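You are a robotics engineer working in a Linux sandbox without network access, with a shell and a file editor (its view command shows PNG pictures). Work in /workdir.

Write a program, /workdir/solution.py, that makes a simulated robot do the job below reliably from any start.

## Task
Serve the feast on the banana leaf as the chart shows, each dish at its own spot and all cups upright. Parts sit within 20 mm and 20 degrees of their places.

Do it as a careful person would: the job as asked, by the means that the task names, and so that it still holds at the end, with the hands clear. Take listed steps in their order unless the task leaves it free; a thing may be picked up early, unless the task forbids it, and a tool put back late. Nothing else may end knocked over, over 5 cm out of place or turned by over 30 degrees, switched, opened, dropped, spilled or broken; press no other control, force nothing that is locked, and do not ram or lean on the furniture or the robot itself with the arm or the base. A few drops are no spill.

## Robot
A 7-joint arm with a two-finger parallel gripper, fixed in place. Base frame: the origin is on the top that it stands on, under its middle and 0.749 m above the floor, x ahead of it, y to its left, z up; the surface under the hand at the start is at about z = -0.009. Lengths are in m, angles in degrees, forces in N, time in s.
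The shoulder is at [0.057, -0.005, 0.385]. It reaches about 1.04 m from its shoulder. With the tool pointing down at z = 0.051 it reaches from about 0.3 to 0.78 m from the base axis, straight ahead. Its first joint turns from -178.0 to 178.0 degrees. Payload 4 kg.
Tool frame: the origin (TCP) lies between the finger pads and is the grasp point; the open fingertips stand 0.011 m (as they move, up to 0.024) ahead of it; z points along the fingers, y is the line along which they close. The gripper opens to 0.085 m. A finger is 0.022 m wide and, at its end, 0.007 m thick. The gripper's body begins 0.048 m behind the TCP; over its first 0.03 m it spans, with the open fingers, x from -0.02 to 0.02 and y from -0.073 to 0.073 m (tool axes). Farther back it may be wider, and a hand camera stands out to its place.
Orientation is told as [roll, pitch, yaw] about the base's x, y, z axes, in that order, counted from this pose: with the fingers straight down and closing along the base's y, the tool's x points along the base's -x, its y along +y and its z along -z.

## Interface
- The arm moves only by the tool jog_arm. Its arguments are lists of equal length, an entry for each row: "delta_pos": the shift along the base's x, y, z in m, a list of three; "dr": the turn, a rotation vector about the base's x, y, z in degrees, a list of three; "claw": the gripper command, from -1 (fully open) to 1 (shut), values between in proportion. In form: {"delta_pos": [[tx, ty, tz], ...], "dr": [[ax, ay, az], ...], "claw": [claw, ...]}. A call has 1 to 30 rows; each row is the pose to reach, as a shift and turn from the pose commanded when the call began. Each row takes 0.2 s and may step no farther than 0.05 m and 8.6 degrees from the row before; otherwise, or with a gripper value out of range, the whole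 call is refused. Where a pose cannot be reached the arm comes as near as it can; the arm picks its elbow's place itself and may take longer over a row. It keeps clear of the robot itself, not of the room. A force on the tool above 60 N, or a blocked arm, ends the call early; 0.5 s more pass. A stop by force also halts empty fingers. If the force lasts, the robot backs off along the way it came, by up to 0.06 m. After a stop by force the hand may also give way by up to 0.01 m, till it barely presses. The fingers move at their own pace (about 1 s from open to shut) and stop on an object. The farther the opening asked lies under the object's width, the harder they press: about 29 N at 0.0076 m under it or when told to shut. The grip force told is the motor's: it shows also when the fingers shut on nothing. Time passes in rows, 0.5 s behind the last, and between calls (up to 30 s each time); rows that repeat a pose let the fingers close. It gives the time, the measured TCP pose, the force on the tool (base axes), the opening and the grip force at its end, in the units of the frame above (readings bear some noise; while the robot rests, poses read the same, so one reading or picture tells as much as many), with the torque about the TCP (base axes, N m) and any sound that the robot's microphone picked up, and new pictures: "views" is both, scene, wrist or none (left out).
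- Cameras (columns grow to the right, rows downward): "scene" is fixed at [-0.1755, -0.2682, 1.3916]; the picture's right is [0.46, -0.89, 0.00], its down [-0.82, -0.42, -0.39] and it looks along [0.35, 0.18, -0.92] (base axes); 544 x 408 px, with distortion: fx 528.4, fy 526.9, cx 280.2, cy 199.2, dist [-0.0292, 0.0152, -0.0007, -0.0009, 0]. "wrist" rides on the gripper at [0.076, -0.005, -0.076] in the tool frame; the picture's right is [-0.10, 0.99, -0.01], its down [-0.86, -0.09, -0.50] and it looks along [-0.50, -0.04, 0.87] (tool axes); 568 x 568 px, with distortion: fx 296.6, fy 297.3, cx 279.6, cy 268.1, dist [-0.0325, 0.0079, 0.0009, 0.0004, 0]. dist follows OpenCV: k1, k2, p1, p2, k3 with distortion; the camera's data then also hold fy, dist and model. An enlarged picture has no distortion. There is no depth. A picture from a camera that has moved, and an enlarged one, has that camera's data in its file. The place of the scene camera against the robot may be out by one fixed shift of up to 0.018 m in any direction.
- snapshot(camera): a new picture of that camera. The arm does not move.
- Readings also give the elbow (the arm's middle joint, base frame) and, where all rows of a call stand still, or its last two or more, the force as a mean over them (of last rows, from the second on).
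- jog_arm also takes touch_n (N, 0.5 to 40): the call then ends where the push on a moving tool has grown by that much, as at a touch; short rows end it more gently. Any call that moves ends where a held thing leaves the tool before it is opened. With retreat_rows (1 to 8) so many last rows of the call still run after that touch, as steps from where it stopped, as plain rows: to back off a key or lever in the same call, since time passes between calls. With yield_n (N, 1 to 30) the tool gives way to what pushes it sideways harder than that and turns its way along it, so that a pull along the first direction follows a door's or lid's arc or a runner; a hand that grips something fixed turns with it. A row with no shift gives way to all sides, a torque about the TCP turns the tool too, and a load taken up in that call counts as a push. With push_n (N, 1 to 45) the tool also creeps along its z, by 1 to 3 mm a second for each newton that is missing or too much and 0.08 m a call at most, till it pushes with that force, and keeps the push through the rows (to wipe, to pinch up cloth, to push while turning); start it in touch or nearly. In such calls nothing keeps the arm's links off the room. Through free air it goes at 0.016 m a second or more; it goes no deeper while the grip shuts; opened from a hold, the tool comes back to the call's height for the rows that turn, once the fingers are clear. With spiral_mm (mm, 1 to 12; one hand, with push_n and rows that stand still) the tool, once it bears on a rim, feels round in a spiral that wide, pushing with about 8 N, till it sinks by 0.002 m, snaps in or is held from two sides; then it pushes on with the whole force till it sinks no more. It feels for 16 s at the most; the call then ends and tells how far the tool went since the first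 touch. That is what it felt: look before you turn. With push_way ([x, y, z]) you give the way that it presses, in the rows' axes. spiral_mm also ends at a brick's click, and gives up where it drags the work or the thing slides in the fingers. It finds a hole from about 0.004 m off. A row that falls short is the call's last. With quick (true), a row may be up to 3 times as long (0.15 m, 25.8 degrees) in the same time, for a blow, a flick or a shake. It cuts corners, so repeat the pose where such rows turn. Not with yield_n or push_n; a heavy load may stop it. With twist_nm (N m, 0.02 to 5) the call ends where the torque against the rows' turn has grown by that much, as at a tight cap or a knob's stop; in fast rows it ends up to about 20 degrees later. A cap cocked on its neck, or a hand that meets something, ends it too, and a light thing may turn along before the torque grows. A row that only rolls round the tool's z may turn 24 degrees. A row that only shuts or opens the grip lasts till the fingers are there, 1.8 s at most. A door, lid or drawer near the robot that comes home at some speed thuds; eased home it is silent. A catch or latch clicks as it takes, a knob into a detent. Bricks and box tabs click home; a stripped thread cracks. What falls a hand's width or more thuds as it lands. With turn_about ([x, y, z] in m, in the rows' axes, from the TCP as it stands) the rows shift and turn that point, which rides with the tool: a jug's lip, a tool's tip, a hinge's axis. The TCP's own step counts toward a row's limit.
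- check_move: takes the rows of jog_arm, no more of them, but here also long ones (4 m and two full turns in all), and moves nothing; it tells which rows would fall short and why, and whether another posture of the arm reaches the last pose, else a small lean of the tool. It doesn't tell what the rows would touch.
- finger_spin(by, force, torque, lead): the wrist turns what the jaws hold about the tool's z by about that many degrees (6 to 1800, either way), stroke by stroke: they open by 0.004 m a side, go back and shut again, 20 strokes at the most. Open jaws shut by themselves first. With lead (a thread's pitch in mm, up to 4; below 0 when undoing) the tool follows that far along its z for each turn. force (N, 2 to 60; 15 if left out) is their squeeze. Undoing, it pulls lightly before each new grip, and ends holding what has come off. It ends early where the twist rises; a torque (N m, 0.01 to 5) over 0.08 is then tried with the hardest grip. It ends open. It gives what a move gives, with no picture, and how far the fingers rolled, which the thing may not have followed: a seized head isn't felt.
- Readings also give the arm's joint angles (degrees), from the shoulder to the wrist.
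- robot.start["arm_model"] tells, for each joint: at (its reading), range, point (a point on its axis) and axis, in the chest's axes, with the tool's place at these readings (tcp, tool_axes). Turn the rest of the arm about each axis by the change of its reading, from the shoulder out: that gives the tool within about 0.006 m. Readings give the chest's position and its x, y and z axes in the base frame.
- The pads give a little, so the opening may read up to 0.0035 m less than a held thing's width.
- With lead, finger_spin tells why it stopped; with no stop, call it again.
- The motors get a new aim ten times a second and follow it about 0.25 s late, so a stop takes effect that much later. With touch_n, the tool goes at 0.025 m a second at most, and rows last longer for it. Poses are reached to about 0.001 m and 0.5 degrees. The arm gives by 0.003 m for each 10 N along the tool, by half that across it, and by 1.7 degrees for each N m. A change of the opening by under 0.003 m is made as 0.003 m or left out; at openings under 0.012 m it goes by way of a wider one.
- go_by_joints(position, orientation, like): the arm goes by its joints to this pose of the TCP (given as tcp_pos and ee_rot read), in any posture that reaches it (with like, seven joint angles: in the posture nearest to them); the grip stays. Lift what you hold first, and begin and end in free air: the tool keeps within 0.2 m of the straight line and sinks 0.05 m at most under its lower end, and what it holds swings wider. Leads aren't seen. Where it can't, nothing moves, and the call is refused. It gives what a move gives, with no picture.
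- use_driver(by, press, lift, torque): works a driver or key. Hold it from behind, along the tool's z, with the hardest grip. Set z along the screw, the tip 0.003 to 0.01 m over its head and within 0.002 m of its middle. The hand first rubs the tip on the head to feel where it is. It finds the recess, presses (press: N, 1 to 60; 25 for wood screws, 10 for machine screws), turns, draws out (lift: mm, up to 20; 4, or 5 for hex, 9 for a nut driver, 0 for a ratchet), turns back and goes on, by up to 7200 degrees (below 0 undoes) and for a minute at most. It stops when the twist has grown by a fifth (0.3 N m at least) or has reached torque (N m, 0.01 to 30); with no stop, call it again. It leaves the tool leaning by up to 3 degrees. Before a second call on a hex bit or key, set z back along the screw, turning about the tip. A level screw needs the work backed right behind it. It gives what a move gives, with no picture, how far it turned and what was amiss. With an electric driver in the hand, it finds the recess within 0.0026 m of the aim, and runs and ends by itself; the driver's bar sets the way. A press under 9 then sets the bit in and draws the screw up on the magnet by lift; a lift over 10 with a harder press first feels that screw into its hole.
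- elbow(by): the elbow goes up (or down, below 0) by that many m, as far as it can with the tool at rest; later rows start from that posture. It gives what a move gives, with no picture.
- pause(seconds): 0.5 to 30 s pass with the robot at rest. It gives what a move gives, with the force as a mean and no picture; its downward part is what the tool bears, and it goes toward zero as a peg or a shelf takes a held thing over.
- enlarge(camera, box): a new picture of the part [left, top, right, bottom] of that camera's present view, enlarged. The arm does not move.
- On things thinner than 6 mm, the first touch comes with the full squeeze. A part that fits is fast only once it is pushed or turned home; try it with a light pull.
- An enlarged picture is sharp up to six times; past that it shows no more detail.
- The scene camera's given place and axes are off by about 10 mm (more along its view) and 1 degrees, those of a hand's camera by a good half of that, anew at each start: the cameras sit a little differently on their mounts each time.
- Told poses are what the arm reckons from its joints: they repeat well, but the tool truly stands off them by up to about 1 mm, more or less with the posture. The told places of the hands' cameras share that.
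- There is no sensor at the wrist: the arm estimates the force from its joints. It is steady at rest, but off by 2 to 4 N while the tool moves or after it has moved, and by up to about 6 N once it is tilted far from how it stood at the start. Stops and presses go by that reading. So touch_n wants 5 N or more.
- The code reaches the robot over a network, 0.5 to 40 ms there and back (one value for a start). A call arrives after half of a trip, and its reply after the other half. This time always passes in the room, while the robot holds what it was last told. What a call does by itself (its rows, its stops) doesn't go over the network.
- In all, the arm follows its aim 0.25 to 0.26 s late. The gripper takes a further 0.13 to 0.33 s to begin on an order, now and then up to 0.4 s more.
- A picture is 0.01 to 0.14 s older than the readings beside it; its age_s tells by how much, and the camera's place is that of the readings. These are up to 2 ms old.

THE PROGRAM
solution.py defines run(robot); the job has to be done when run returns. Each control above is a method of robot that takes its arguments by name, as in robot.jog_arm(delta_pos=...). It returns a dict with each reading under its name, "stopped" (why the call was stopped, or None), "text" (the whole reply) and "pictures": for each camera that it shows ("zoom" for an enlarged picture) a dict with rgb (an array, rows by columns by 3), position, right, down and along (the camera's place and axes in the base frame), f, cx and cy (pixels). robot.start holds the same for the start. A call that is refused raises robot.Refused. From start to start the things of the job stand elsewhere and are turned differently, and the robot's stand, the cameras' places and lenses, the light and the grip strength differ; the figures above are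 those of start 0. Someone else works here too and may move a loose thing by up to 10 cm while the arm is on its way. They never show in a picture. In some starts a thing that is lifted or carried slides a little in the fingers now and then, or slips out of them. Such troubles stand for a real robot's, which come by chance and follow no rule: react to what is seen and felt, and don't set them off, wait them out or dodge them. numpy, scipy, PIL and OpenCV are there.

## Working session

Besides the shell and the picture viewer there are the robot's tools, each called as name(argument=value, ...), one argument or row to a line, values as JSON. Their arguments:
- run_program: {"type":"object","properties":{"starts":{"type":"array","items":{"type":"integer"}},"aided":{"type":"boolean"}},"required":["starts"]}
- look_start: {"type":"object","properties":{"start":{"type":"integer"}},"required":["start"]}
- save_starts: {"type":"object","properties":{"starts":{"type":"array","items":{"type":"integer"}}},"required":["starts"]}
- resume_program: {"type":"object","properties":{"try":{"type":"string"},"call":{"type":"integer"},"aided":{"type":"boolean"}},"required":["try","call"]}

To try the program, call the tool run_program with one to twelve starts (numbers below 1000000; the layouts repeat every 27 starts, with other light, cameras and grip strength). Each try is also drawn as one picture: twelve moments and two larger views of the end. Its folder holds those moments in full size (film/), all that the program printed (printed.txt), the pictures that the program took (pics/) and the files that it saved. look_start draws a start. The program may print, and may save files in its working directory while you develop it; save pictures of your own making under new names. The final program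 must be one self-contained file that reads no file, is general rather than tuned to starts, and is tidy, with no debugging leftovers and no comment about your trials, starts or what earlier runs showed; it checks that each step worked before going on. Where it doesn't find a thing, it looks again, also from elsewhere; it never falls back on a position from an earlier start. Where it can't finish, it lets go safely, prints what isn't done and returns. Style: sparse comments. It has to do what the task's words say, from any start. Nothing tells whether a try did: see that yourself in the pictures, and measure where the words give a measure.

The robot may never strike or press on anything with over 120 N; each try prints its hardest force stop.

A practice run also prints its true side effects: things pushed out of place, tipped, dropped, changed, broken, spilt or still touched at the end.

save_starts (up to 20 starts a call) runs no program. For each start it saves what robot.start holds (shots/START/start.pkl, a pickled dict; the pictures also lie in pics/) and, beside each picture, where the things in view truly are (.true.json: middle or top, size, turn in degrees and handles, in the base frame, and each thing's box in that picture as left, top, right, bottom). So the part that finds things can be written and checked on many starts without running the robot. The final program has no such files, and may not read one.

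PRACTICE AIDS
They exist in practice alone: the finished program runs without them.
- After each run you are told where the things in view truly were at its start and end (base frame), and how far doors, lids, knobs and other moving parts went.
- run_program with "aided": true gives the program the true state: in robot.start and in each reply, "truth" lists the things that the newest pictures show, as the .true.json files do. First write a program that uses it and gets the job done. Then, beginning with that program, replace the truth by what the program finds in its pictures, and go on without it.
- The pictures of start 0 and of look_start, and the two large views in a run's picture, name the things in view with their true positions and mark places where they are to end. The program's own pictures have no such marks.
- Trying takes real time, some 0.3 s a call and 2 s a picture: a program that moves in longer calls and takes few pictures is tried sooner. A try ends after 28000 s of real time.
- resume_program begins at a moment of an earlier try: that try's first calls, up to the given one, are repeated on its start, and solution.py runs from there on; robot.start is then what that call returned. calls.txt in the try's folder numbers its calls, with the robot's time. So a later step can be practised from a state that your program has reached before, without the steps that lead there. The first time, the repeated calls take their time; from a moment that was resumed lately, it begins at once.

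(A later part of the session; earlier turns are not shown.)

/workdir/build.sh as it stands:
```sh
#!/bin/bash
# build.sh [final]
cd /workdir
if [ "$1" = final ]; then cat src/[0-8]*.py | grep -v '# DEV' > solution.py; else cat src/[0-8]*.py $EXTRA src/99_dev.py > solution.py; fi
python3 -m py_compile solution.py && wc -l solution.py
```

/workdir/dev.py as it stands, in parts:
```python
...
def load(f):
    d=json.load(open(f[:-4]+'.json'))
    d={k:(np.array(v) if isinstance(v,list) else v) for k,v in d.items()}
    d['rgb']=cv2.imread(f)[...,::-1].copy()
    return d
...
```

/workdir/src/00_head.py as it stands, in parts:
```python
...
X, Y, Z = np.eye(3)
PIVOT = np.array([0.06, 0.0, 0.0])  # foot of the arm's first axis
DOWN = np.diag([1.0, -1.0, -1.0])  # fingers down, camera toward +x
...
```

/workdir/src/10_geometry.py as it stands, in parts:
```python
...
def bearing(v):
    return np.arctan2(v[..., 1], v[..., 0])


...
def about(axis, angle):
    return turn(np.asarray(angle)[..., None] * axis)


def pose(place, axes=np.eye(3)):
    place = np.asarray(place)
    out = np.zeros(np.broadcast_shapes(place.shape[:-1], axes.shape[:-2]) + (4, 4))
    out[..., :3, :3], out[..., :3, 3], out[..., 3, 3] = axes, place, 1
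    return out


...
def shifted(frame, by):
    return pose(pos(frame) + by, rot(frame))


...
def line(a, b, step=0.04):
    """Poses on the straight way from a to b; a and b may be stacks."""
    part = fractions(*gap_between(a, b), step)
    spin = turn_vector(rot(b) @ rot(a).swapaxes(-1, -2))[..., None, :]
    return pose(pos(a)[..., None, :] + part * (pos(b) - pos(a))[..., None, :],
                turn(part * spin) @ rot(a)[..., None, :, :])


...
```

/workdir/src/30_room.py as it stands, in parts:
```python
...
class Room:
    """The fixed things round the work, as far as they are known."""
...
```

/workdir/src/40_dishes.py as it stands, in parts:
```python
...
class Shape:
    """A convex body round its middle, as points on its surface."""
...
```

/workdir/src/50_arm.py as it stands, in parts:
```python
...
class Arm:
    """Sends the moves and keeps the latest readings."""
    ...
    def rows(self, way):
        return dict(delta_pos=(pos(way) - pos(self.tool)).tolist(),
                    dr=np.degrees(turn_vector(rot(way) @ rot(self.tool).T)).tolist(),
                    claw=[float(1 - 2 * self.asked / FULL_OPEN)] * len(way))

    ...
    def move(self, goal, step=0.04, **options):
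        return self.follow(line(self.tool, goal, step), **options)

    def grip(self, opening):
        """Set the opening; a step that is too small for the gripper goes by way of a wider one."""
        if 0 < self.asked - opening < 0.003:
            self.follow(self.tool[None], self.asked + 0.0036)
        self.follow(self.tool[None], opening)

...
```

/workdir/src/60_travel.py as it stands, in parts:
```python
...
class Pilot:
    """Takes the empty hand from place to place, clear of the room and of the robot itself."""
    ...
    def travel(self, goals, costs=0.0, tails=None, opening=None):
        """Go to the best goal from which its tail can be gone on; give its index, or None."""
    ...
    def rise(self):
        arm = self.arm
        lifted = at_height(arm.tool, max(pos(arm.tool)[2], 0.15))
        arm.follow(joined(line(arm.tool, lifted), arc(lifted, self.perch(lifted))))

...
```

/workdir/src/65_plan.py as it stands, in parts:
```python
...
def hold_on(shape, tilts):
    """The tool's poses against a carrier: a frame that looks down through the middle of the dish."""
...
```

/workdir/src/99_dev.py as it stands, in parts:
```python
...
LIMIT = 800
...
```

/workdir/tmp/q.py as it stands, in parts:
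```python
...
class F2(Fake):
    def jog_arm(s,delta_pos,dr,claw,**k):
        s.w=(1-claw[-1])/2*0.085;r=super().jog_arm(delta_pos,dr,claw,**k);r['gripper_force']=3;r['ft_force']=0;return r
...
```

```bash
cd /workdir && python3 - <<'E'
import re
for s in (216,219):
    G=[];
    for l in open(f'runs/020_start{s}/dev.txt'):
        l=re.sub(r'^\[.*?\] ','',l.strip())
        if l.startswith('d'): G[-1][1].append(l)
        elif l.startswith(('red','small','rice')): G.append((l,[]))
    for n,ls in G:
        print(s,n);print(' | '.join(re.sub(r'ask','',x) for x in sorted(ls)))
E
```

```text
216 red rice mound [0.056, 0.056, 0.037]
d1.2 54.8 1.1s 55.1/0.0 55.1/0.1 55.1/0.0 up 55.1/0.0 | d1.9 54.1 0.9s 54.5/0.0 54.5/0.2 54.5/0.1 | d2.0 54.0 1.1s 53.9/0.6 53.9/0.6 53.9/1.0 | d2.4 53.6 1.1s 53.1/0.1 53.1/0.0 53.1/0.1 | d2.8 53.2 1.1s 53.1/0.1 53.1/0.0 53.1/0.0 up 53.1/0.1 | d3.0 53.0 1.2s 53.1/0.1 53.1/0.0 53.1/0.0 up 53.1/0.1 | d3.1 52.9 1.1s 53.1/0.0 53.1/0.0 53.1/0.2 | d3.2 52.8 1.1s 53.6/0.8 53.6/0.6 53.6/0.6 | d3.3 52.7 1.0s 53.1/0.0 53.1/0.0 53.1/0.1 | d3.8 52.2 1.1s 52.5/0.1 52.5/0.1 52.5/0.1 up 52.5/0.1 | d3.9 52.1 1.1s 52.5/0.0 52.5/0.2 52.5/0.1 up 52.5/0.1 | d4.0 52.0 1.1s 50.5/21.5 51.9/0.0! 51.9/0.0 up 51.9/0.0 | d4.2 51.8 0.9s 52.5/0.1 52.5/0.1 52.5/0.0 up 52.5/0.1 | d4.4 51.6 1.1s 51.3/0.1 51.3/0.0 51.3/0.0 | d4.6 51.4 1.1s 52.8/5.5 52.8/6.1 52.8/5.6 | d4.8 51.2 1.1s 51.3/0.0 51.3/0.0 51.3/0.1 | d4.8 51.2 1.1s 51.3/0.1 51.3/0.1 51.3/0.1 up 51.3/0.1 | d6.1 49.9 1.1s 49.6/0.1 49.6/0.0 49.6/0.0 up 49.6/0.2 | d6.3 49.7 1.1s 50.5/0.1 50.5/0.0 50.5/0.1 | d6.3 49.7 1.2s 50.5/0.0 50.5/0.1 50.5/0.2 | d6.5 49.5 1.2s 49.6/0.4 49.6/0.7 49.6/0.5 up 49.6/1.3 | d6.8 49.2 1.1s 49.3/0.6 49.3/0.5 49.3/0.5 | d7.6 48.4 1.1s 50.8/8.5 50.8/9.2 50.8/8.7 up 50.8/8.6 | d7.7 48.3 1.1s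 48.7/1.2 48.7/1.4 48.7/1.4 | d7.7 48.3 1.3s 50.8/10.8 50.8/12.0 50.8/11.3 up 50.8/11.0 | d7.9 48.1 1.1s 48.7/1.5 48.7/2.0 48.7/1.5 up 48.7/1.6
216 small pappadam [0.058, 0.058, 0.019]
d1.3 56.7 1.0s 56.3/0.1 56.3/0.0 56.3/0.0 | d1.4 56.6 0.9s 56.8/0.1 56.8/0.1 56.8/0.0 up 56.8/0.1 | d1.8 56.2 1.1s 56.0/0.7 56.0/0.3 56.0/0.4 up 56.0/0.8 | d2.0 56.0 1.1s 56.3/0.2 56.3/0.2 56.3/0.1 | d2.1 55.9 1.1s 56.0/0.0 56.0/0.1 56.0/0.0 | d2.8 55.2 1.1s 54.8/0.1 54.8/0.1 54.8/0.1 up 54.8/0.0 | d2.9 55.1 1.1s 55.7/2.2 55.7/2.5 55.7/2.2 up 55.7/1.7 | d4.2 53.8 1.2s 53.1/19.8 53.6/0.0! 53.6/0.1 | d4.6 53.4 0.9s 54.8/4.9 54.8/5.1 54.8/5.1 | d4.6 53.4 1.0s 53.6/0.3 53.6/0.0 53.6/0.1 up 53.6/0.3 | d4.6 53.4 1.1s 53.6/0.1 53.6/0.1 53.6/0.1 | d4.7 53.3 1.2s 54.8/4.7 54.8/4.6 54.8/4.6 up 54.8/4.5 | d4.8 53.2 1.7s 54.5/6.1 54.5/6.1 54.5/6.5 | d5.2 52.8 1.3s 53.1/2.0 53.1/1.2 53.1/1.9 | d5.3 52.7 1.1s 54.5/4.6 54.5/5.2 54.5/5.3 | d5.4 52.6 0.9s 54.5/4.8 54.5/5.5 54.5/5.7 | d5.5 52.5 1.2s 53.1/1.5 53.1/1.7 53.1/1.7 | d5.8 52.2 1.1s 52.8/2.6 52.8/2.8 52.8/3.3 | d6.3 51.7 1.1s 52.8/3.2 52.8/3.2 52.8/2.8 up 52.8/3.4 | d6.4 51.6 1.2s 53.9/8.8 53.9/8.0 53.9/8.6 up 53.9/8.2 | d6.5 51.5 1.1s 52.5/3.8 52.5/4.0 52.5/3.9 up 52.5/3.5 | d6.7 51.3 1.1s 52.5/4.2 52.5/4.4 52.5/4.3 up 52.5/3.9 | d6.9 51.1 1.2s 52.5/4.7 52.5/4.8 52.5/4.9 | d7.0 51.0 1.2s 52.5/4.3 52.5/4.6 52.5/5.2 up 52.5/4.7 | d7.4 50.6 1.1s 53.6/10.9 53.6/10.8 53.6/11.0 up 53.6/11.1 | d7.8 50.2 1.1s 53.1/13.8 53.1/13.1 53.1/13.7 up 53.1/13.3
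216 rice fritter [0.04, 0.04, 0.028]
d1.0 39.0 1.2s 39.1/0.1 39.1/0.1 39.1/0.0 up 39.1/0.2 | d1.2 38.8 0.9s 39.1/0.1 39.1/0.1 39.1/0.1 up 39.1/0.1 | d1.6 38.4 0.9s 38.9/0.0 38.9/0.1 38.9/0.0 up 38.9/0.0 | d2.1 37.9 1.1s 38.3/0.0 38.3/0.1 38.3/0.0 | d2.3 37.7 1.0s 33.9/24.6 37.1/0.0! 37.7/0.2 | d2.3 37.7 1.1s 38.0/0.3 38.0/0.5 38.0/0.1 | d2.5 37.5 1.1s 38.0/0.3 38.0/0.3 38.0/0.1 | d2.9 37.1 1.0s 37.1/0.5 37.1/0.4 37.1/0.1 | d3.0 37.0 0.9s 36.8/0.8 36.8/0.8 36.8/0.2 up 36.8/0.3 | d4.0 36.0 0.9s 36.0/1.5 36.0/1.0 36.0/1.3 up 36.0/0.4 | d4.3 35.7 1.1s 34.8/2.6 34.5/2.4 34.5/1.9 up 34.5/1.6 | d4.4 35.6 1.1s 35.7/1.1 35.7/1.0 35.7/0.9 up 35.7/1.3 | d5.1 34.9 0.9s 35.7/1.3 35.7/0.8 35.7/0.9 | d5.5 34.5 1.1s 33.6/5.3 33.1/2.5 33.1/2.8 up 33.1/2.3 | d5.5 34.5 1.1s 33.9/5.5 33.9/3.3 33.6/3.1 | d5.7 34.3 1.3s 34.8/2.0 34.8/1.3 34.8/1.6 | d6.0 34.0 1.1s 34.8/1.8 34.8/1.8 34.8/1.6 up 34.8/1.6 | d6.6 33.4 1.1s 34.5/1.8 34.5/2.0 34.5/2.1 up 34.5/1.9 | d6.6 33.4 1.2s 34.5/1.5 34.5/1.7 34.5/2.4 | d6.8 33.2 1.3s 33.9/2.1 34.5/2.6 34.5/1.8 | d7.0 33.0 1.1s 33.9/2.3 33.9/1.5 33.9/2.2 up 33.9/1.9 | d7.0 33.0 1.3s 33.6/1.9 33.6/2.8 33.6/2.8 | d7.1 32.9 2.0s 33.6/2.6 33.6/2.7 33.6/2.3 | d7.3 32.7 1.3s 33.6/2.1 33.6/2.2 33.6/2.5 | d7.4 32.6 1.1s 33.1/2.4 33.1/2.3 33.1/2.8 up 33.1/2.7 | d7.7 32.3 1.3s 33.1/3.1 33.1/3.0 33.1/2.6 up 33.1/3.1
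219 red rice mound [0.058, 0.058, 0.038]
d1.2 56.8 1.2s 57.0/0.7 57.0/1.2 57.0/0.2 up 57.0/0.3 | d1.9 56.1 0.9s 55.9/0.1 55.9/0.1 55.9/0.0 | d2.0 56.0 1.1s 56.2/1.4 56.2/1.5 56.2/0.9 | d2.4 55.6 0.9s 55.9/0.1 55.9/0.1 55.9/0.0 | d2.8 55.2 0.9s 55.1/0.1 55.1/0.0 55.1/0.0 up 55.1/0.1 | d3.0 55.0 1.1s 55.1/0.1 55.1/0.1 55.1/0.1 up 55.1/0.0 | d3.1 54.9 0.9s 54.4/15.3 55.1/0.1! 55.1/0.0 | d3.2 54.8 1.1s 55.5/2.3 55.5/2.4 55.5/2.0 | d3.3 54.7 1.1s 55.5/3.1 55.5/2.8 55.5/3.4 | d3.8 54.2 1.1s 54.0/0.0 54.0/0.2 54.0/0.0 up 54.0/0.1 | d3.9 54.1 1.1s 55.5/3.5 55.5/2.8 55.5/3.7 up 55.5/3.8 | d4.0 54.0 1.7s 55.5/2.9 55.1/4.3 55.1/3.3 up 55.1/2.9 | d4.2 53.8 1.1s 54.0/0.0 54.0/0.1 54.0/0.0 up 54.0/0.1 | d4.4 53.6 1.1s 54.0/0.1 54.0/0.0 54.0/0.1 | d4.6 53.4 1.1s 55.1/5.6 55.1/6.0 55.1/5.8 | d4.8 53.2 1.1s 54.8/5.4 54.8/5.6 54.8/5.8 | d4.8 53.2 1.3s 55.1/4.5 55.1/4.9 55.1/5.5 up 55.1/4.7 | d6.1 51.9 1.1s 52.2/0.1 52.2/0.0 52.2/0.0 up 52.2/0.2 | d6.3 51.7 1.1s 52.2/0.6 52.2/0.2 52.2/0.2 | d6.3 51.7 1.3s 54.4/8.5 54.4/8.6 54.4/8.5 | d6.5 51.5 1.1s 54.4/9.3 54.4/9.0 54.4/9.1 up 54.0/8.4 | d6.8 51.2 1.1s 54.0/9.9 54.0/9.8 54.0/9.8 | d7.6 50.4 1.3s 54.0/11.6 54.0/12.0 54.0/12.6 up 53.6/11.6 | d7.7 50.3 1.1s 49.2/15.6 59.6/0.0! 50.0/0.1 | d7.7 50.3 1.1s 54.0/11.8 54.0/11.6 54.0/11.4 up 54.0/11.6 | d7.9 50.1 1.1s 50.7/2.9 50.7/2.3 50.7/3.0 up 50.7/2.4
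219 small pappadam [0.06, 0.06, 0.02]
d1.3 58.7 1.1s 59.6/0.7 59.6/0.2 59.6/0.5 | d1.4 58.6 1.1s 59.2/1.1 59.2/1.2 59.2/1.1 up 59.2/0.7 | d1.8 58.2 1.1s 58.1/4.0 58.1/3.6 58.1/3.9 up 58.1/3.3 | d2.0 58.0 1.3s 57.7/4.2 57.7/4.7 57.7/4.8 | d2.1 57.9 1.1s 58.8/1.8 58.8/1.1 58.8/1.7 | d2.8 57.2 1.2s 58.5/1.8 58.5/1.6 58.5/1.3 up 58.5/2.3 | d2.9 57.1 1.1s 58.5/2.7 58.5/2.8 58.5/2.2 up 58.5/2.0 | d4.2 55.8 1.1s 57.7/4.9 57.7/5.2 57.7/4.8 | d4.6 55.4 1.1s 57.3/5.5 57.3/5.4 57.3/5.3 up 57.3/5.4 | d4.6 55.4 1.1s 57.7/5.4 57.7/4.6 57.7/4.6 | d4.6 55.4 1.2s 57.7/4.1 57.7/4.0 57.7/4.1 | d4.7 55.3 1.1s 57.7/5.4 57.7/4.9 57.7/5.5 up 57.7/5.0 | d4.8 55.2 0.9s 57.3/5.5 57.3/5.7 57.3/5.7 | d5.2 54.8 1.1s 57.7/4.5 57.7/5.1 57.7/5.2 | d5.3 54.7 1.8s 57.3/7.7 57.3/7.1 57.3/6.8 | d5.4 54.6 1.3s 57.7/5.4 57.7/5.7 57.7/5.3 | d5.5 54.5 1.5s 57.3/6.3 57.3/5.9 57.3/5.7 | d5.8 54.2 1.1s 57.3/6.2 57.3/6.3 57.3/6.6 | d6.3 53.7 1.3s 57.0/8.5 57.0/8.7 57.0/8.6 up 56.2/8.3 | d6.4 53.6 1.1s 57.0/8.4 57.0/9.3 57.0/8.9 up 56.2/8.5 | d6.5 53.5 1.4s 57.0/7.3 57.0/7.7 57.0/7.8 up 57.0/7.3 | d6.7 53.3 1.4s 57.0/7.6 57.0/7.6 57.0/8.3 up 57.0/8.0 | d6.9 53.1 1.1s 56.2/9.7 56.2/10.1 56.2/9.4 | d7.0 53.0 1.1s 56.2/9.1 56.2/9.1 56.2/9.2 up 56.2/8.5 | d7.4 52.6 1.1s 56.2/9.7 56.2/10.2 56.2/9.6 up 56.2/9.1 | d7.8 52.2 1.4s 56.2/12.0 56.2/11.4 56.2/11.0 up 55.9/11.2
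219 rice fritter [0.041, 0.041, 0.029]
d1.0 40.0 1.1s 40.3/0.1 40.3/0.0 40.3/0.0 up 40.3/0.1 | d1.2 39.8 1.2s 39.6/0.0 39.6/0.0 39.6/0.0 up 39.6/0.1 | d1.6 39.4 0.9s 39.6/0.1 39.6/0.1 39.6/0.0 up 39.6/0.0 | d2.1 38.9 0.9s 39.2/0.1 39.2/0.1 39.2/0.1 | d2.3 38.7 0.9s 38.9/0.2 38.9/0.0 38.9/0.1 | d2.3 38.7 0.9s 38.9/0.3 38.9/0.2 38.9/0.0 | d2.5 38.5 0.9s 38.5/0.1 38.5/0.1 38.5/0.1 | d2.9 38.1 1.1s 38.5/0.0 38.5/0.1 38.5/0.1 | d3.0 38.0 1.1s 38.5/0.1 38.5/0.0 38.5/0.0 up 38.5/0.1 | d4.0 37.0 1.2s 37.7/0.1 37.7/0.1 37.7/0.0 up 37.7/0.0 | d4.3 36.7 1.2s 37.4/0.0 37.4/0.0 37.4/0.0 up 37.4/0.0 | d4.4 36.6 0.9s 36.3/0.5 36.3/0.3 36.3/0.6 up 36.3/0.1 | d5.1 35.9 1.1s 35.9/0.6 35.5/0.0 35.5/0.4 | d5.5 35.5 1.1s 35.5/0.2 35.5/0.5 35.5/0.6 up 35.5/0.4 | d5.5 35.5 1.1s 35.5/0.4 35.5/0.7 35.5/0.6 | d5.7 35.3 1.7s 45.1/0.2! 32.6/20.5 34.8/0.1! | d6.0 35.0 0.9s 33.7/2.6 33.7/1.3 33.7/0.9 up 33.7/0.1 | d6.6 34.4 1.1s 34.8/0.4 34.8/1.0 34.8/0.4 | d6.6 34.4 1.9s 34.8/8.7 37.4/6.8! 34.8/0.4! up 34.8/0.0 | d6.8 34.2 1.6s 34.4/0.1 34.4/0.8 34.4/0.6 | d7.0 34.0 1.1s 34.0/0.9 34.0/0.5 34.0/0.9 | d7.0 34.0 1.1s 34.4/0.7 34.4/1.0 34.4/0.5 up 34.4/0.6 | d7.1 33.9 1.1s 34.4/1.1 34.4/0.7 34.4/0.9 | d7.3 33.7 1.1s 33.7/1.3 33.7/1.0 33.7/0.7 | d7.4 33.6 1.1s 32.9/3.0 32.6/1.2 32.6/1.4 up 32.6/1.2 | d7.7 33.3 2.0s 33.7/1.0! 33.3/1.2 33.3/1.3 up 33.3/0.4
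```

```bash
cd /workdir && cat > tmp/e.py <<'E'
import pickle,numpy as np,glob
n=0;rows=[]
for run in sorted(glob.glob('/workdir/runs/01[39]_*')+glob.glob('/workdir/runs/02*')):
    L=[x for x in pickle.load(open(run+'/log.pkl','rb')) if 'tcp_pos' in x[2]]
    ask=85;prev=[]
    for k,((n0,k0,a),(n,kw,b)) in enumerate(zip(L,L[1:])):
        if n!='jog_arm': continue
        new=(1-kw['claw'][-1])*42.5;w=b['gripper_width']*1000;f=b['gripper_force']
        resid=w-f/3.8-new
        if abs(new-ask)>0.1 and len(kw['claw'])==1:
            rows.append((new<ask,f>0.35,abs(resid)>2.5 or b['t']-a['t']>1.65,b['t']-a['t']))
            if abs(resid)>2.5 or b['t']-a['t']>1.65: print(run[-12:],k+1,'from ask %.1f w %.1f f %.1f -> ask %.1f w %.1f f %.1f dt %.1f resid %.1f'%(ask,a['gripper_width']*1000,a['gripper_force'],new,w,f,b['t']-a['t'],resid),'next %.1f %.1f'%(L[k+2][2]['gripper_width']*1000,L[k+2][2]['gripper_force']))
        ask=new
R=np.array(rows)
for c in (0,1):
    for f in (0,1):
        m=(R[:,0]==c)&(R[:,1]==f);print('closing',c,'contact',f,m.sum(),R[m,2].sum(),np.unique(R[m,3].round(1),return_counts=True))
E
python3 tmp/e.py
```

```text
013_start216 51 from ask 23.1 w 22.9 f 0.1 -> ask 18.6 w 19.1 f 30.0 dt 1.2 resid -7.4 next 18.3 0.0
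013_start216 136 from ask 28.9 w 28.7 f 0.0 -> ask 24.4 w 24.4 f 0.1 dt 2.0 resid -0.0 next 27.3 0.0
013_start216 144 from ask 23.7 w 23.5 f 0.0 -> ask 19.2 w 19.1 f 17.3 dt 1.0 resid -4.6 next 19.1 0.1
013_start219 439 from ask 60.4 w 60.3 f 0.1 -> ask 44.4 w 47.7 f 16.2 dt 1.9 resid -0.9 next 47.7 16.7
013_start220 53 from ask 54.3 w 54.4 f 0.0 -> ask 49.8 w 54.0 f 0.1 dt 1.9 resid 4.2 next 53.6 0.0
013_start220 89 from ask 21.8 w 21.6 f 0.1 -> ask 17.3 w 18.4 f 3.9 dt 2.0 resid 0.1 next 18.4 3.6
013_start220 116 from ask 59.3 w 59.2 f 0.0 -> ask 43.3 w 48.0 f 21.3 dt 1.8 resid -0.9 next 48.0 20.3
019_start216 58 from ask 62.8 w 63.2 f 0.1 -> ask 45.8 w 49.9 f 19.7 dt 1.7 resid -1.1 next 49.9 19.4
019_start216 233 from ask 45.8 w 49.9 f 20.3 -> ask 57.8 w 58.0 f 0.1 dt 1.7 resid 0.1 next 58.0 0.0
019_start216 313 from ask 57.9 w 58.3 f 0.1 -> ask 54.0 w 52.8 f 6.3 dt 1.0 resid -2.9 next 53.1 4.6
019_start218 150 from ask 29.8 w 34.0 f 17.5 -> ask 41.8 w 41.5 f 0.0 dt 1.8 resid -0.3 next 41.5 0.1
019_start218 323 from ask 38.0 w 38.4 f 0.0 -> ask 34.0 w 32.9 f 15.4 dt 1.1 resid -5.2 next 34.3 0.0
019_start218 356 from ask 39.4 w 39.6 f 0.0 -> ask 35.4 w 44.9 f 1.5 dt 1.9 resid 9.1 next 35.5 1.1
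019_start219 67 from ask 60.5 w 60.7 f 0.1 -> ask 43.5 w 47.7 f 17.4 dt 1.8 resid -0.4 next 47.7 17.3
019_start219 77 from ask 50.1 w 50.0 f 0.1 -> ask 33.1 w 37.4 f 17.1 dt 1.8 resid -0.2 next 37.4 17.4
019_start219 87 from ask 64.5 w 64.8 f 0.1 -> ask 47.5 w 52.2 f 16.4 dt 1.9 resid 0.4 next 52.2 17.8
019_start219 98 from ask 64.5 w 64.4 f 0.1 -> ask 47.5 w 52.2 f 17.5 dt 1.8 resid 0.1 next 52.2 16.7
019_start219 120 from ask 64.5 w 64.8 f 0.1 -> ask 47.5 w 51.4 f 16.4 dt 1.8 resid -0.4 next 51.4 17.3
019_start219 141 from ask 50.1 w 50.0 f 0.0 -> ask 33.1 w 36.6 f 17.6 dt 1.7 resid -1.1 next 36.6 16.4
019_start219 177 from ask 64.5 w 64.4 f 0.1 -> ask 47.5 w 51.1 f 17.1 dt 1.8 resid -0.9 next 51.1 17.1
019_start219 219 from ask 43.0 w 43.3 f 0.0 -> ask 39.0 w 38.1 f 7.6 dt 0.9 resid -2.9 next 44.0 1.2
019_start219 355 from ask 60.5 w 60.7 f 0.1 -> ask 43.5 w 47.7 f 17.4 dt 1.7 resid -0.4 next 47.7 16.9
020_start216 29 from ask 59.0 w 59.7 f 0.0 -> ask 52.0 w 50.5 f 21.5 dt 1.1 resid -7.2 next 51.9 0.0
020_start216 139 from ask 61.0 w 60.9 f 0.2 -> ask 53.2 w 54.5 f 6.1 dt 1.7 resid -0.3 next 54.5 6.1
020_start216 199 from ask 61.0 w 61.2 f 0.0 -> ask 53.8 w 53.1 f 19.8 dt 1.2 resid -5.9 next 53.6 0.0
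020_start216 273 from ask 43.0 w 43.2 f 0.1 -> ask 37.7 w 33.9 f 24.6 dt 1.0 resid -10.2 next 37.1 0.0
020_start216 303 from ask 43.0 w 43.5 f 0.1 -> ask 32.9 w 33.6 f 2.6 dt 2.0 resid 0.1 next 33.6 2.7
020_start219 31 from ask 61.0 w 61.4 f 0.0 -> ask 54.0 w 55.5 f 2.9 dt 1.7 resid 0.7 next 55.1 4.3
020_start219 77 from ask 61.0 w 61.4 f 0.1 -> ask 54.9 w 54.4 f 15.3 dt 0.9 resid -4.5 next 55.1 0.1
020_start219 127 from ask 61.0 w 61.4 f 0.1 -> ask 50.3 w 49.2 f 15.6 dt 1.1 resid -5.2 next 59.6 0.0
020_start219 181 from ask 63.0 w 63.6 f 0.1 -> ask 54.7 w 57.3 f 7.7 dt 1.8 resid 0.6 next 57.3 7.1
020_start219 279 from ask 44.0 w 43.7 f 0.0 -> ask 34.4 w 34.8 f 8.7 dt 1.9 resid -1.9 next 37.4 6.8
020_start219 359 from ask 44.0 w 43.7 f 0.0 -> ask 33.3 w 33.7 f 1.0 dt 2.0 resid 0.2 next 33.3 1.2
020_start219 395 from ask 44.0 w 43.7 f 0.1 -> ask 35.3 w 45.1 f 0.2 dt 1.7 resid 9.8 next 32.6 20.5
closing 0 contact 0 401 2.0 (array([0.7, 0.9, 1. , 1.1, 1.2, 1.3, 1.4, 1.5, 1.6, 1.7, 1.8]), array([  1,  35,  13, 134, 160,  52,   2,   1,   1,   1,   1]))
closing 0 contact 1 0 0.0 (array([], dtype=float64), array([], dtype=int64))
closing 1 contact 0 188 3.0 (array([0.9, 1. , 1.1, 1.2, 1.3, 1.5, 1.6, 1.7, 1.9, 2. ]), array([29, 10, 73, 58, 13,  1,  1,  1,  1,  1]))
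closing 1 contact 1 219 29.0 (array([0.9, 1. , 1.1, 1.2, 1.3, 1.4, 1.5, 1.6, 1.7, 1.8, 1.9, 2. ]), array([21,  5, 84, 34, 42,  7,  5,  2,  5,  7,  4,  3]))
```

```bash
cd /workdir; cat > tmp/x2.py <<'E'


def run(robot):
    import pickle
    global LIMIT; LIMIT = 10 ** 5
    arm = Arm(robot); room = Room(); room.clearance = lambda p: 1 + 0 * p[..., 0]; pilot = Pilot(arm, room)
    T = {t['name']: t for t in robot.start['truth']}
    pilot.rise()
    t = T['jaggery banana chunk']; shape = Shape('cube', t['size']); c = np.array(t['centre']); rng = np.random.default_rng(int(c[0] * 1000))
    yaw = np.radians(t['yaw']); yaw += np.round((bearing(c - PIVOT) - yaw) / (np.pi / 2)) * np.pi / 2
    tool = pose(c, about(Z, yaw) @ DOWN) @ hold_on(shape, np.zeros(1))[0]
    pilot.travel(shifted(tool, 0.1 * Z)[None], opening=shape.width + 0.014)
    arm.move(tool, 0.01)
    arm.grip(shape.width - 0.005); W = arm.opening * 1000 + 0.5
    def g(w, rows=((0, 0, 0),), **k):
        return robot.jog_arm(delta_pos=[list(r) for r in rows], dr=[[0, 0, 0]] * len(rows), claw=[1 - 2 * w / 85] * len(rows), **k)
    out = []
    for k in range(420):
        d = rng.uniform(0.1, 3); gap = rng.choice([3.2, 4.5, 7, 10, 15]); mode = rng.choice(['one', 'one', 'move', 'four']); wait = rng.random() < 0.3
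        ask = W - d
        a = g(ask + gap, [(0, 0, 0.002 * (mode == 'move'))])
        if wait or mode == 'move': a = robot.pause(seconds=1.0)
        R = [a, g(ask, {'one': [(0, 0, 0)], 'move': [(0, 0, -0.002)], 'four': [(0, 0, 0)] * 4}[mode])]
        R += [robot.pause(seconds=0.5) for _ in range(2)]
        out.append((d, gap, mode, wait, ask, [(r['t'], r['gripper_width'] * 1000, r['gripper_force'], bool(r['stopped'])) for r in R]))
        if k % 10 == 9:
            arm.reading = R[-1]; arm.grip(shape.width + 0.008); arm.move(tool)
            pickle.dump(out, open('x.pkl', 'wb'))
E
EXTRA=tmp/x2.py ./build.sh
```

```text
1785 solution.py
```

run_program(
  starts=[216,218,243],
  aided=true,
)

```text
start 216: the program ran to its end; ended at 2273 s after 1970 calls; force stops 0; side effects: the hand isn't clear of sadya chunk0; picture: runs/021_start216/film.png
truly, at the start (base frame, m): thoran cup middle [0.362, -0.402, 0.018], turned -25.0 degrees; curd relish cup middle [0.334, 0.279, 0.018], turned 165.0 degrees; beetroot relish cup middle [0.418, 0.195, 0.018], turned 64.0 degrees; avial cup middle [0.307, 0.215, 0.018], turned 159.0 degrees; fried bean cup middle [0.262, -0.225, 0.02], turned 45.0 degrees; pumpkin curry cup middle [0.561, -0.325, 0.018], turned 74.0 degrees; ginger pickle cup middle [0.446, -0.408, 0.015], turned 33.0 degrees; mango pickle cup middle [0.335, -0.301, 0.015], turned -33.0 degrees; lime pickle cup middle [0.194, 0.327, 0.015], turned 23.0 degrees; jaggery payasam tumbler middle [0.482, 0.395, 0.031], turned -11.0 degrees; milk payasam tumbler middle [0.473, -0.502, 0.031], turned -56.0 degrees; red rice mound middle [0.359, 0.076, 0.023], turned 17.0 degrees; red rice mound middle [0.459, 0.268, 0.021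], turned 72.0 degrees; small pappadam middle [0.237, -0.491, 0.012], turned 124.0 degrees; rice fritter middle [0.455, 0.081, 0.019], turned 75.0 degrees; jaggery banana chunk middle [0.357, 0.137, 0.014], turned -22.0 degrees
truly, at the end (base frame, m): thoran cup middle [0.362, -0.402, 0.018], turned -25.0 degrees; curd relish cup middle [0.334, 0.279, 0.018], turned 165.0 degrees; beetroot relish cup middle [0.418, 0.196, 0.018], turned 64.0 degrees; avial cup middle [0.307, 0.215, 0.018], turned 159.0 degrees; fried bean cup middle [0.262, -0.223, 0.02], turned 45.0 degrees; pumpkin curry cup middle [0.561, -0.325, 0.018], turned 74.0 degrees; ginger pickle cup middle [0.446, -0.408, 0.015], turned 33.0 degrees; mango pickle cup middle [0.336, -0.301, 0.015], turned -33.0 degrees; lime pickle cup middle [0.194, 0.327, 0.015], turned 23.0 degrees; jaggery payasam tumbler middle [0.482, 0.395, 0.031], turned -11.0 degrees; milk payasam tumbler middle [0.473, -0.502, 0.031], turned -56.0 degrees; red rice mound middle [0.363, 0.077, 0.023], turned 16.0 degrees; red rice mound middle [0.459, 0.268, 0.021], turned 72.0 degrees; small pappadam middle [0.238, -0.491, 0.012], turned 124.0 degrees; rice fritter middle [0.459, 0.081, 0.019], turned 74.0 degrees; jaggery banana chunk middle [0.362, 0.15, 0.014], turned -22.0 degrees

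start 218: the program ran to its end; ended at 2260 s after 1968 calls; force stops 0; side effects: the hand isn't clear of sadya payasam; picture: runs/021_start218/film.png
truly, at the start (base frame, m): thoran cup middle [0.521, -0.171, 0.017], turned 115.0 degrees; curd relish cup middle [0.303, 0.339, 0.019], turned -13.0 degrees; beetroot relish cup middle [0.522, 0.1, 0.019], turned -87.0 degrees; avial cup middle [0.054, 0.313, 0.017], turned -25.0 degrees; pumpkin curry cup middle [0.7, 0.038, 0.017], turned 59.0 degrees; ginger pickle cup middle [-0.056, 0.324, 0.015], turned 18.0 degrees; mango pickle cup middle [0.585, -0.072, 0.015], turned 110.0 degrees; lime pickle cup middle [-0.005, 0.36, 0.015], turned 61.0 degrees; jaggery payasam tumbler middle [0.182, 0.406, 0.03], turned 5.0 degrees; milk payasam tumbler middle [0.423, 0.065, 0.031], turned 156.0 degrees; red rice mound middle [0.169, 0.472, 0.021], turned 43.0 degrees; red rice mound middle [0.326, 0.209, 0.023], turned -132.0 degrees; small pappadam middle [0.141, 0.343, 0.012], turned -18.0 degrees; rice fritter middle [0.433, -0.033, 0.017], turned -165.0 degrees; jaggery banana chunk middle [0.112, 0.429, 0.012], turned -171.0 degrees; small banana middle [0.536, 0.001, 0.016], turned -142.0 degrees
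truly, at the end (base frame, m): curd relish cup middle [0.303, 0.339, 0.019], turned -13.0 degrees; beetroot relish cup middle [0.522, 0.1, 0.019], turned -87.0 degrees; avial cup middle [0.054, 0.313, 0.017], turned -25.0 degrees; ginger pickle cup middle [-0.056, 0.324, 0.015], turned 18.0 degrees; lime pickle cup middle [-0.005, 0.36, 0.015], turned 61.0 degrees; jaggery payasam tumbler middle [0.182, 0.406, 0.03], turned 5.0 degrees; milk payasam tumbler middle [0.423, 0.065, 0.031], turned 156.0 degrees; red rice mound middle [0.169, 0.472, 0.021], turned 43.0 degrees; red rice mound middle [0.326, 0.209, 0.023], turned -132.0 degrees; small pappadam middle [0.141, 0.343, 0.012], turned -18.0 degrees; rice fritter middle [0.435, -0.035, 0.017], turned -162.0 degrees; jaggery banana chunk middle [0.111, 0.435, 0.012], turned -171.0 degrees; small banana middle [0.536, 0.001, 0.016], turned -142.0 degrees; feast board middle [0.385, 0.213, -0.003], turned -50.0 degrees; banana leaf middle [0.345, 0.167, 0.004], turned -51.0 degrees; feast chart middle [0.515, 0.323, 0.131], turned -50.0 degrees

start 243: the program ran to its end; ended at 2295 s after 1971 calls; force stops 0; side effects: the hand isn't clear of sadya chunk0; picture: runs/021_start243/film.png
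truly, at the start (base frame, m): thoran cup middle [0.361, -0.402, 0.018], turned -25.0 degrees; curd relish cup middle [0.334, 0.279, 0.018], turned 165.0 degrees; beetroot relish cup middle [0.418, 0.195, 0.018], turned 64.0 degrees; avial cup middle [0.307, 0.215, 0.018], turned 159.0 degrees; fried bean cup middle [0.261, -0.225, 0.02], turned 45.0 degrees; pumpkin curry cup middle [0.561, -0.325, 0.018], turned 74.0 degrees; ginger pickle cup middle [0.446, -0.408, 0.015], turned 33.0 degrees; mango pickle cup middle [0.335, -0.301, 0.015], turned -33.0 degrees; lime pickle cup middle [0.194, 0.327, 0.015], turned 23.0 degrees; jaggery payasam tumbler middle [0.482, 0.395, 0.031], turned -11.0 degrees; milk payasam tumbler middle [0.473, -0.502, 0.031], turned -56.0 degrees; red rice mound middle [0.359, 0.076, 0.023], turned 17.0 degrees; red rice mound middle [0.459, 0.268, 0.021], turned 72.0 degrees; small pappadam middle [0.237, -0.491, 0.012], turned 124.0 degrees; rice fritter middle [0.455, 0.081, 0.019], turned 75.0 degrees; jaggery banana chunk middle [0.357, 0.137, 0.014], turned -22.0 degrees
truly, at the end (base frame, m): thoran cup middle [0.362, -0.402, 0.018], turned -25.0 degrees; curd relish cup middle [0.334, 0.279, 0.018], turned 165.0 degrees; beetroot relish cup middle [0.418, 0.195, 0.018], turned 64.0 degrees; avial cup middle [0.307, 0.215, 0.018], turned 159.0 degrees; fried bean cup middle [0.262, -0.225, 0.02], turned 45.0 degrees; pumpkin curry cup middle [0.561, -0.325, 0.018], turned 74.0 degrees; ginger pickle cup middle [0.446, -0.408, 0.015], turned 33.0 degrees; mango pickle cup middle [0.335, -0.301, 0.015], turned -33.0 degrees; lime pickle cup middle [0.194, 0.327, 0.015], turned 23.0 degrees; jaggery payasam tumbler middle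 [0.482, 0.395, 0.031], turned -11.0 degrees; milk payasam tumbler middle [0.473, -0.502, 0.031], turned -56.0 degrees; red rice mound middle [0.361, 0.076, 0.023], turned 17.0 degrees; red rice mound middle [0.459, 0.268, 0.021], turned 72.0 degrees; small pappadam middle [0.237, -0.491, 0.012], turned 124.0 degrees; rice fritter middle [0.456, 0.081, 0.019], turned 75.0 degrees; jaggery banana chunk middle [0.357, 0.138, 0.014], turned -22.0 degrees
```

```bash
cd /workdir && cat > tmp/e.py <<'E'
import pickle,numpy as np,glob,sys
for run in sorted(glob.glob('/workdir/runs/%s_*'%sys.argv[1])):
    O=pickle.load(open(run+'/x.pkl','rb'));rows=[]
    for d,gap,mode,wait,ask,R in O:
        dt=R[1][0]-R[0][0];res=[w-f/3.8-ask for t,w,f,s in R[1:]]
        sp=any(r[3] for r in R[1:]) or max(map(abs,res[mode=='move':]))>2.2 or (mode=='move' and res[0]<-2.2)
        rows.append((d,gap,mode,wait,sp,dt,R[-1][2]))
    sp=np.array([r[4] for r in rows]);print(run[-3:],len(rows),sp.sum(),'contact',sum(r[6]>0.35 for r in rows))
    for nm,key in (('d',lambda r:int(r[0]*2)/2),('f',lambda r:int(r[6]/2)*2),('gap',lambda r:float(r[1])),('mode',lambda r:str(r[2])),('wait',lambda r:r[3])):
        K=[key(r) for r in rows];print('  ',nm,{k:'%d/%d'%(sum(s for s,x in zip(sp,K) if x==k),K.count(k)) for k in sorted(set(K))})
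    K=[round(r[5],1) for r in rows if r[2]=='one'];s2=[r[4] for r in rows if r[2]=='one'];print('   dt',{k:'%d/%d'%(sum(s for s,x in zip(s2,K) if x==k),K.count(k)) for k in sorted(set(K))})
E
python3 tmp/e.py 021
```

```text
216 420 19 contact 420
   d {0.0: '0/54', 0.5: '5/75', 1.0: '12/75', 1.5: '1/66', 2.0: '0/67', 2.5: '1/83'}
   f {0: '0/19', 2: '0/56', 4: '9/65', 6: '6/83', 8: '2/67', 10: '0/54', 12: '0/48', 14: '0/22', 16: '1/5', 48: '1/1'}
   gap {3.2: '6/85', 4.5: '3/86', 7.0: '2/98', 10.0: '4/71', 15.0: '4/80'}
   mode {'four': '6/95', 'move': '6/108', 'one': '7/217'}
   wait {False: '13/303', True: '6/117'}
   dt {0.7: '0/1', 0.9: '0/24', 1.0: '1/6', 1.1: '2/98', 1.2: '3/45', 1.3: '0/26', 1.4: '0/3', 1.5: '0/2', 1.6: '0/2', 1.7: '0/1', 1.8: '0/1', 1.9: '0/3', 2.0: '0/2', 2.1: '0/1', 2.3: '0/1', 2.8: '1/1'}
218 420 0 contact 388
   d {0.0: '0/58', 0.5: '0/80', 1.0: '0/70', 1.5: '0/74', 2.0: '0/73', 2.5: '0/65'}
   f {0: '0/137', 2: '0/137', 4: '0/106', 6: '0/37', 8: '0/3'}
   gap {3.2: '0/91', 4.5: '0/68', 7.0: '0/100', 10.0: '0/84', 15.0: '0/77'}
   mode {'four': '0/106', 'move': '0/101', 'one': '0/213'}
   wait {False: '0/295', True: '0/125'}
   dt {0.7: '0/5', 0.8: '0/1', 0.9: '0/34', 1.0: '0/4', 1.1: '0/93', 1.2: '0/47', 1.3: '0/17', 1.4: '0/6', 1.5: '0/4', 1.7: '0/2'}
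243 420 9 contact 395
   d {0.0: '0/54', 0.5: '0/75', 1.0: '9/75', 1.5: '0/66', 2.0: '0/67', 2.5: '0/83'}
   f {0: '3/141', 2: '5/127', 4: '0/100', 6: '0/50', 8: '0/1', 12: '1/1'}
   gap {3.2: '2/85', 4.5: '0/86', 7.0: '2/98', 10.0: '2/71', 15.0: '3/80'}
   mode {'four': '0/95', 'move': '4/108', 'one': '5/217'}
   wait {False: '6/303', True: '3/117'}
   dt {0.7: '0/1', 0.9: '1/38', 1.0: '0/13', 1.1: '0/61', 1.2: '0/37', 1.3: '2/29', 1.4: '0/11', 1.5: '0/1', 1.6: '0/4', 1.7: '0/6', 1.8: '0/3', 1.9: '0/6', 2.0: '1/1', 2.1: '0/1', 2.2: '1/3', 2.3: '0/1', 2.7: '0/1'}
```

```bash
cd /workdir && cat > tmp/e2.py <<'E'
import pickle,numpy as np,glob,sys
import matplotlib;matplotlib.use('Agg');import matplotlib.pyplot as P
fig,A=P.subplots(3,2,figsize=(15,9))
for ax,run in zip(A,sorted(glob.glob('/workdir/runs/%s_*'%sys.argv[1]))):
    O=pickle.load(open(run+'/x.pkl','rb'));rows=[]
    for d,gap,mode,wait,ask,R in O:
        res=[w-f/3.8-ask for t,w,f,s in R[1:]]
        sp=any(r[3] for r in R[1:]) or max(map(abs,res[mode=='move':]))>2.2 or (mode=='move' and res[0]<-2.2)
        rows.append((ask,R[-1][1],(R[-1][2]+R[-2][2])/2 if not sp else R[-1][2],sp,ask+gap,R[0][1],gap))
    r=np.array(rows);m=r[:,3]>0
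    ax[0].scatter(r[:,0],r[:,2],c=r[:,1],s=8);ax[0].plot(r[m,0],np.minimum(r[m,2],16),'rx');ax[0].set_ylim(0,17);ax[0].set_title(run[-3:]+str(np.unique(r[:,1].round(2))[:6]))
    ax[1].scatter(r[:,4],r[:,5]-r[:,4],c=r[:,6],s=6)
P.tight_layout();P.savefig('/workdir/tmp/t.png',dpi=90)
E
python3 tmp/e2.py 021
```

```text
Traceback (most recent call last):
  File "/workdir/tmp/e2.py", line 2, in <module>
    import matplotlib;matplotlib.use('Agg');import matplotlib.pyplot as P
    ^^^^^^^^^^^^^^^^^
ModuleNotFoundError: No module named 'matplotlib'
```

```bash
cd /workdir && cat > plot.py <<'E'
import cv2,numpy as np
def plot(series,title='',size=(620,300)):
    im=np.full((size[1],size[0],3),255,np.uint8);X=np.concatenate([s[0] for s in series]);Y=np.concatenate([s[1] for s in series])
    lo=np.array([X.min(),Y.min()]);hi=np.array([X.max(),Y.max()])+1e-9
    f=lambda x,y:(int(40+(x-lo[0])/(hi[0]-lo[0])*(size[0]-50)),int(size[1]-20-(y-lo[1])/(hi[1]-lo[1])*(size[1]-40)))
    for k in range(2):
        st=10**np.floor(np.log10((hi[k]-lo[k])/2.5));st*=5 if (hi[k]-lo[k])/st>18 else 2 if (hi[k]-lo[k])/st>9 else 1
        for v in np.arange(np.ceil(lo[k]/st)*st,hi[k],st):
            a,b=(f(v,lo[1]),f(v,hi[1])) if k==0 else (f(lo[0],v),f(hi[0],v));cv2.line(im,a,b,(225,)*3);cv2.putText(im,'%g'%round(v,6),(a[0]-8,a[1]+14) if k==0 else (2,a[1]+4),0,0.38,(0,0,0))
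    for x,y,c in series:
        for p in zip(x,y): cv2.circle(im,f(*p),2,c,-1)
    cv2.putText(im,title,(45,13),0,0.42,(0,0,0));return im
E
cat > tmp/e2.py <<'E'
import pickle,numpy as np,glob,sys,cv2
sys.path.insert(0,'/workdir');from plot import plot
I=[]
for run in sorted(glob.glob('/workdir/runs/%s_*'%sys.argv[1])):
    O=pickle.load(open(run+'/x.pkl','rb'));rows=[]
    for d,gap,mode,wait,ask,R in O:
        res=[w-f/3.8-ask for t,w,f,s in R[1:]]
        sp=any(r[3] for r in R[1:]) or max(map(abs,res[mode=='move':]))>2.2 or (mode=='move' and res[0]<-2.2)
        rows.append((ask,R[-1][1],min(16,(R[-1][2]+R[-2][2])/2 if not sp else R[-1][2]),sp,ask+gap,R[0][1],gap))
    r=np.array(rows);m=r[:,3]>0
    I.append(np.hstack([plot([(r[~m,0],r[~m,2],(200,100,0)),(r[m,0],r[m,2],(0,0,255))],run[-3:]+str(np.unique(r[:,1].round(2),return_counts=True))[:70]),plot([(r[:,4],r[:,5]-r[:,4],(0,0,0))],'air error')]))
cv2.imwrite('/workdir/tmp/t.png',np.vstack(I))
E
python3 tmp/e2.py 021
```

```text
(no output)
```

View /workdir/tmp/t.png

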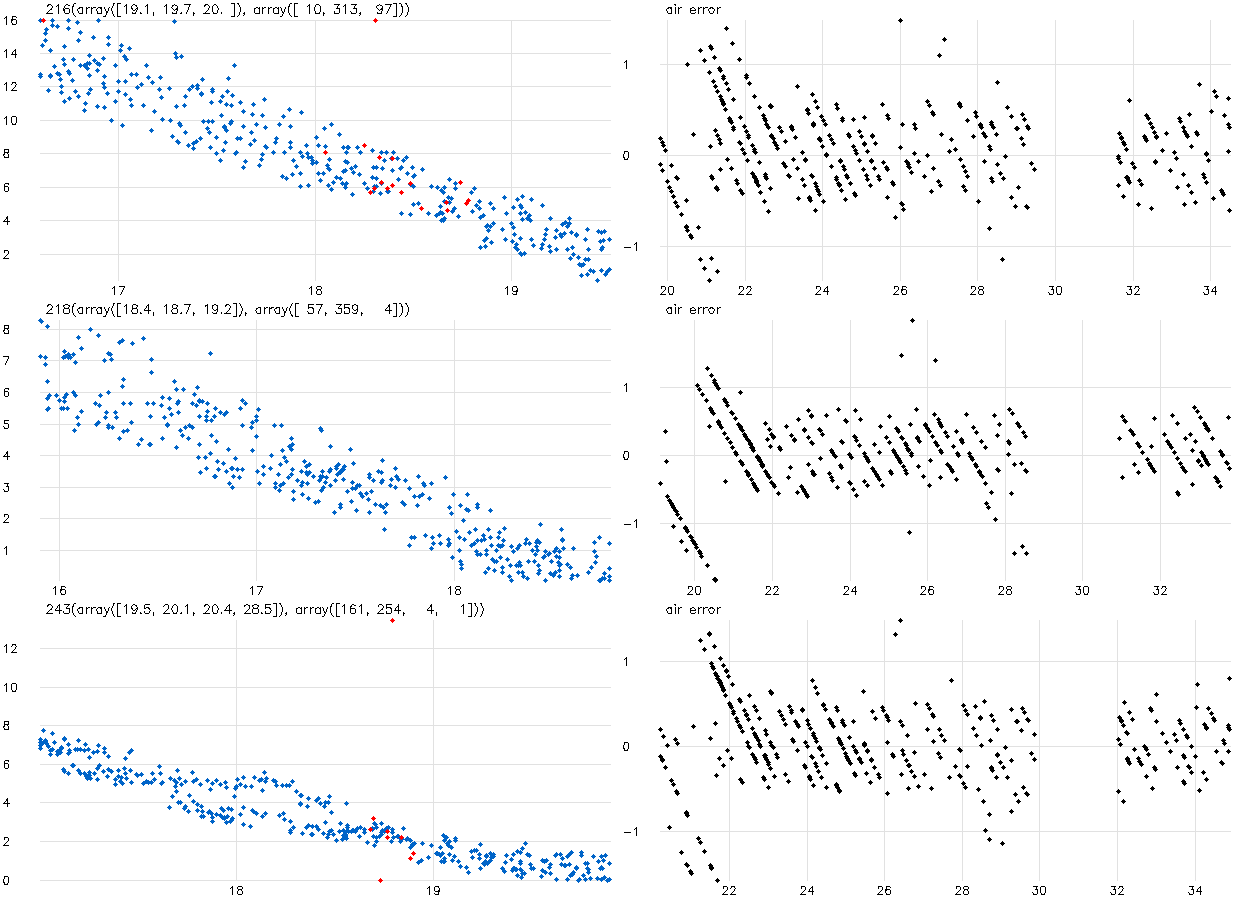

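```bash
cd /workdir && cat > tmp/e3.py <<'E'
import pickle,numpy as np,glob,sys,cv2
sys.path.insert(0,'/workdir');from plot import plot
I=[]
for run in sorted(glob.glob('/workdir/runs/021_*'))[::2]:
    O=pickle.load(open(run+'/x.pkl','rb'))
    r=np.array([(ask,np.median([x[2] for x in R[1:]]),gap,R[0][1]) for d,gap,mode,wait,ask,R in O]);ok=r[:,1]<17
    p=np.polyfit(r[ok,0],r[ok,1],1);t=(r[:,1]-p[1])/p[0];t[~ok]=r[~ok,0];n=np.arange(len(t))
    I.append(np.hstack([plot([(n[:150],t[:150],(0,0,0))],'target vs trial k=%.1f'%p[0]),plot([((r[:,3]-r[:,0])[m],(t-r[:,0])[m],(0,0,200)) for m in [r[:,2]<8]],'e0 vs measured travel')]))
cv2.imwrite('/workdir/tmp/t.png',np.vstack(I))
E
python3 tmp/e3.py
```

```text
(no output)
```

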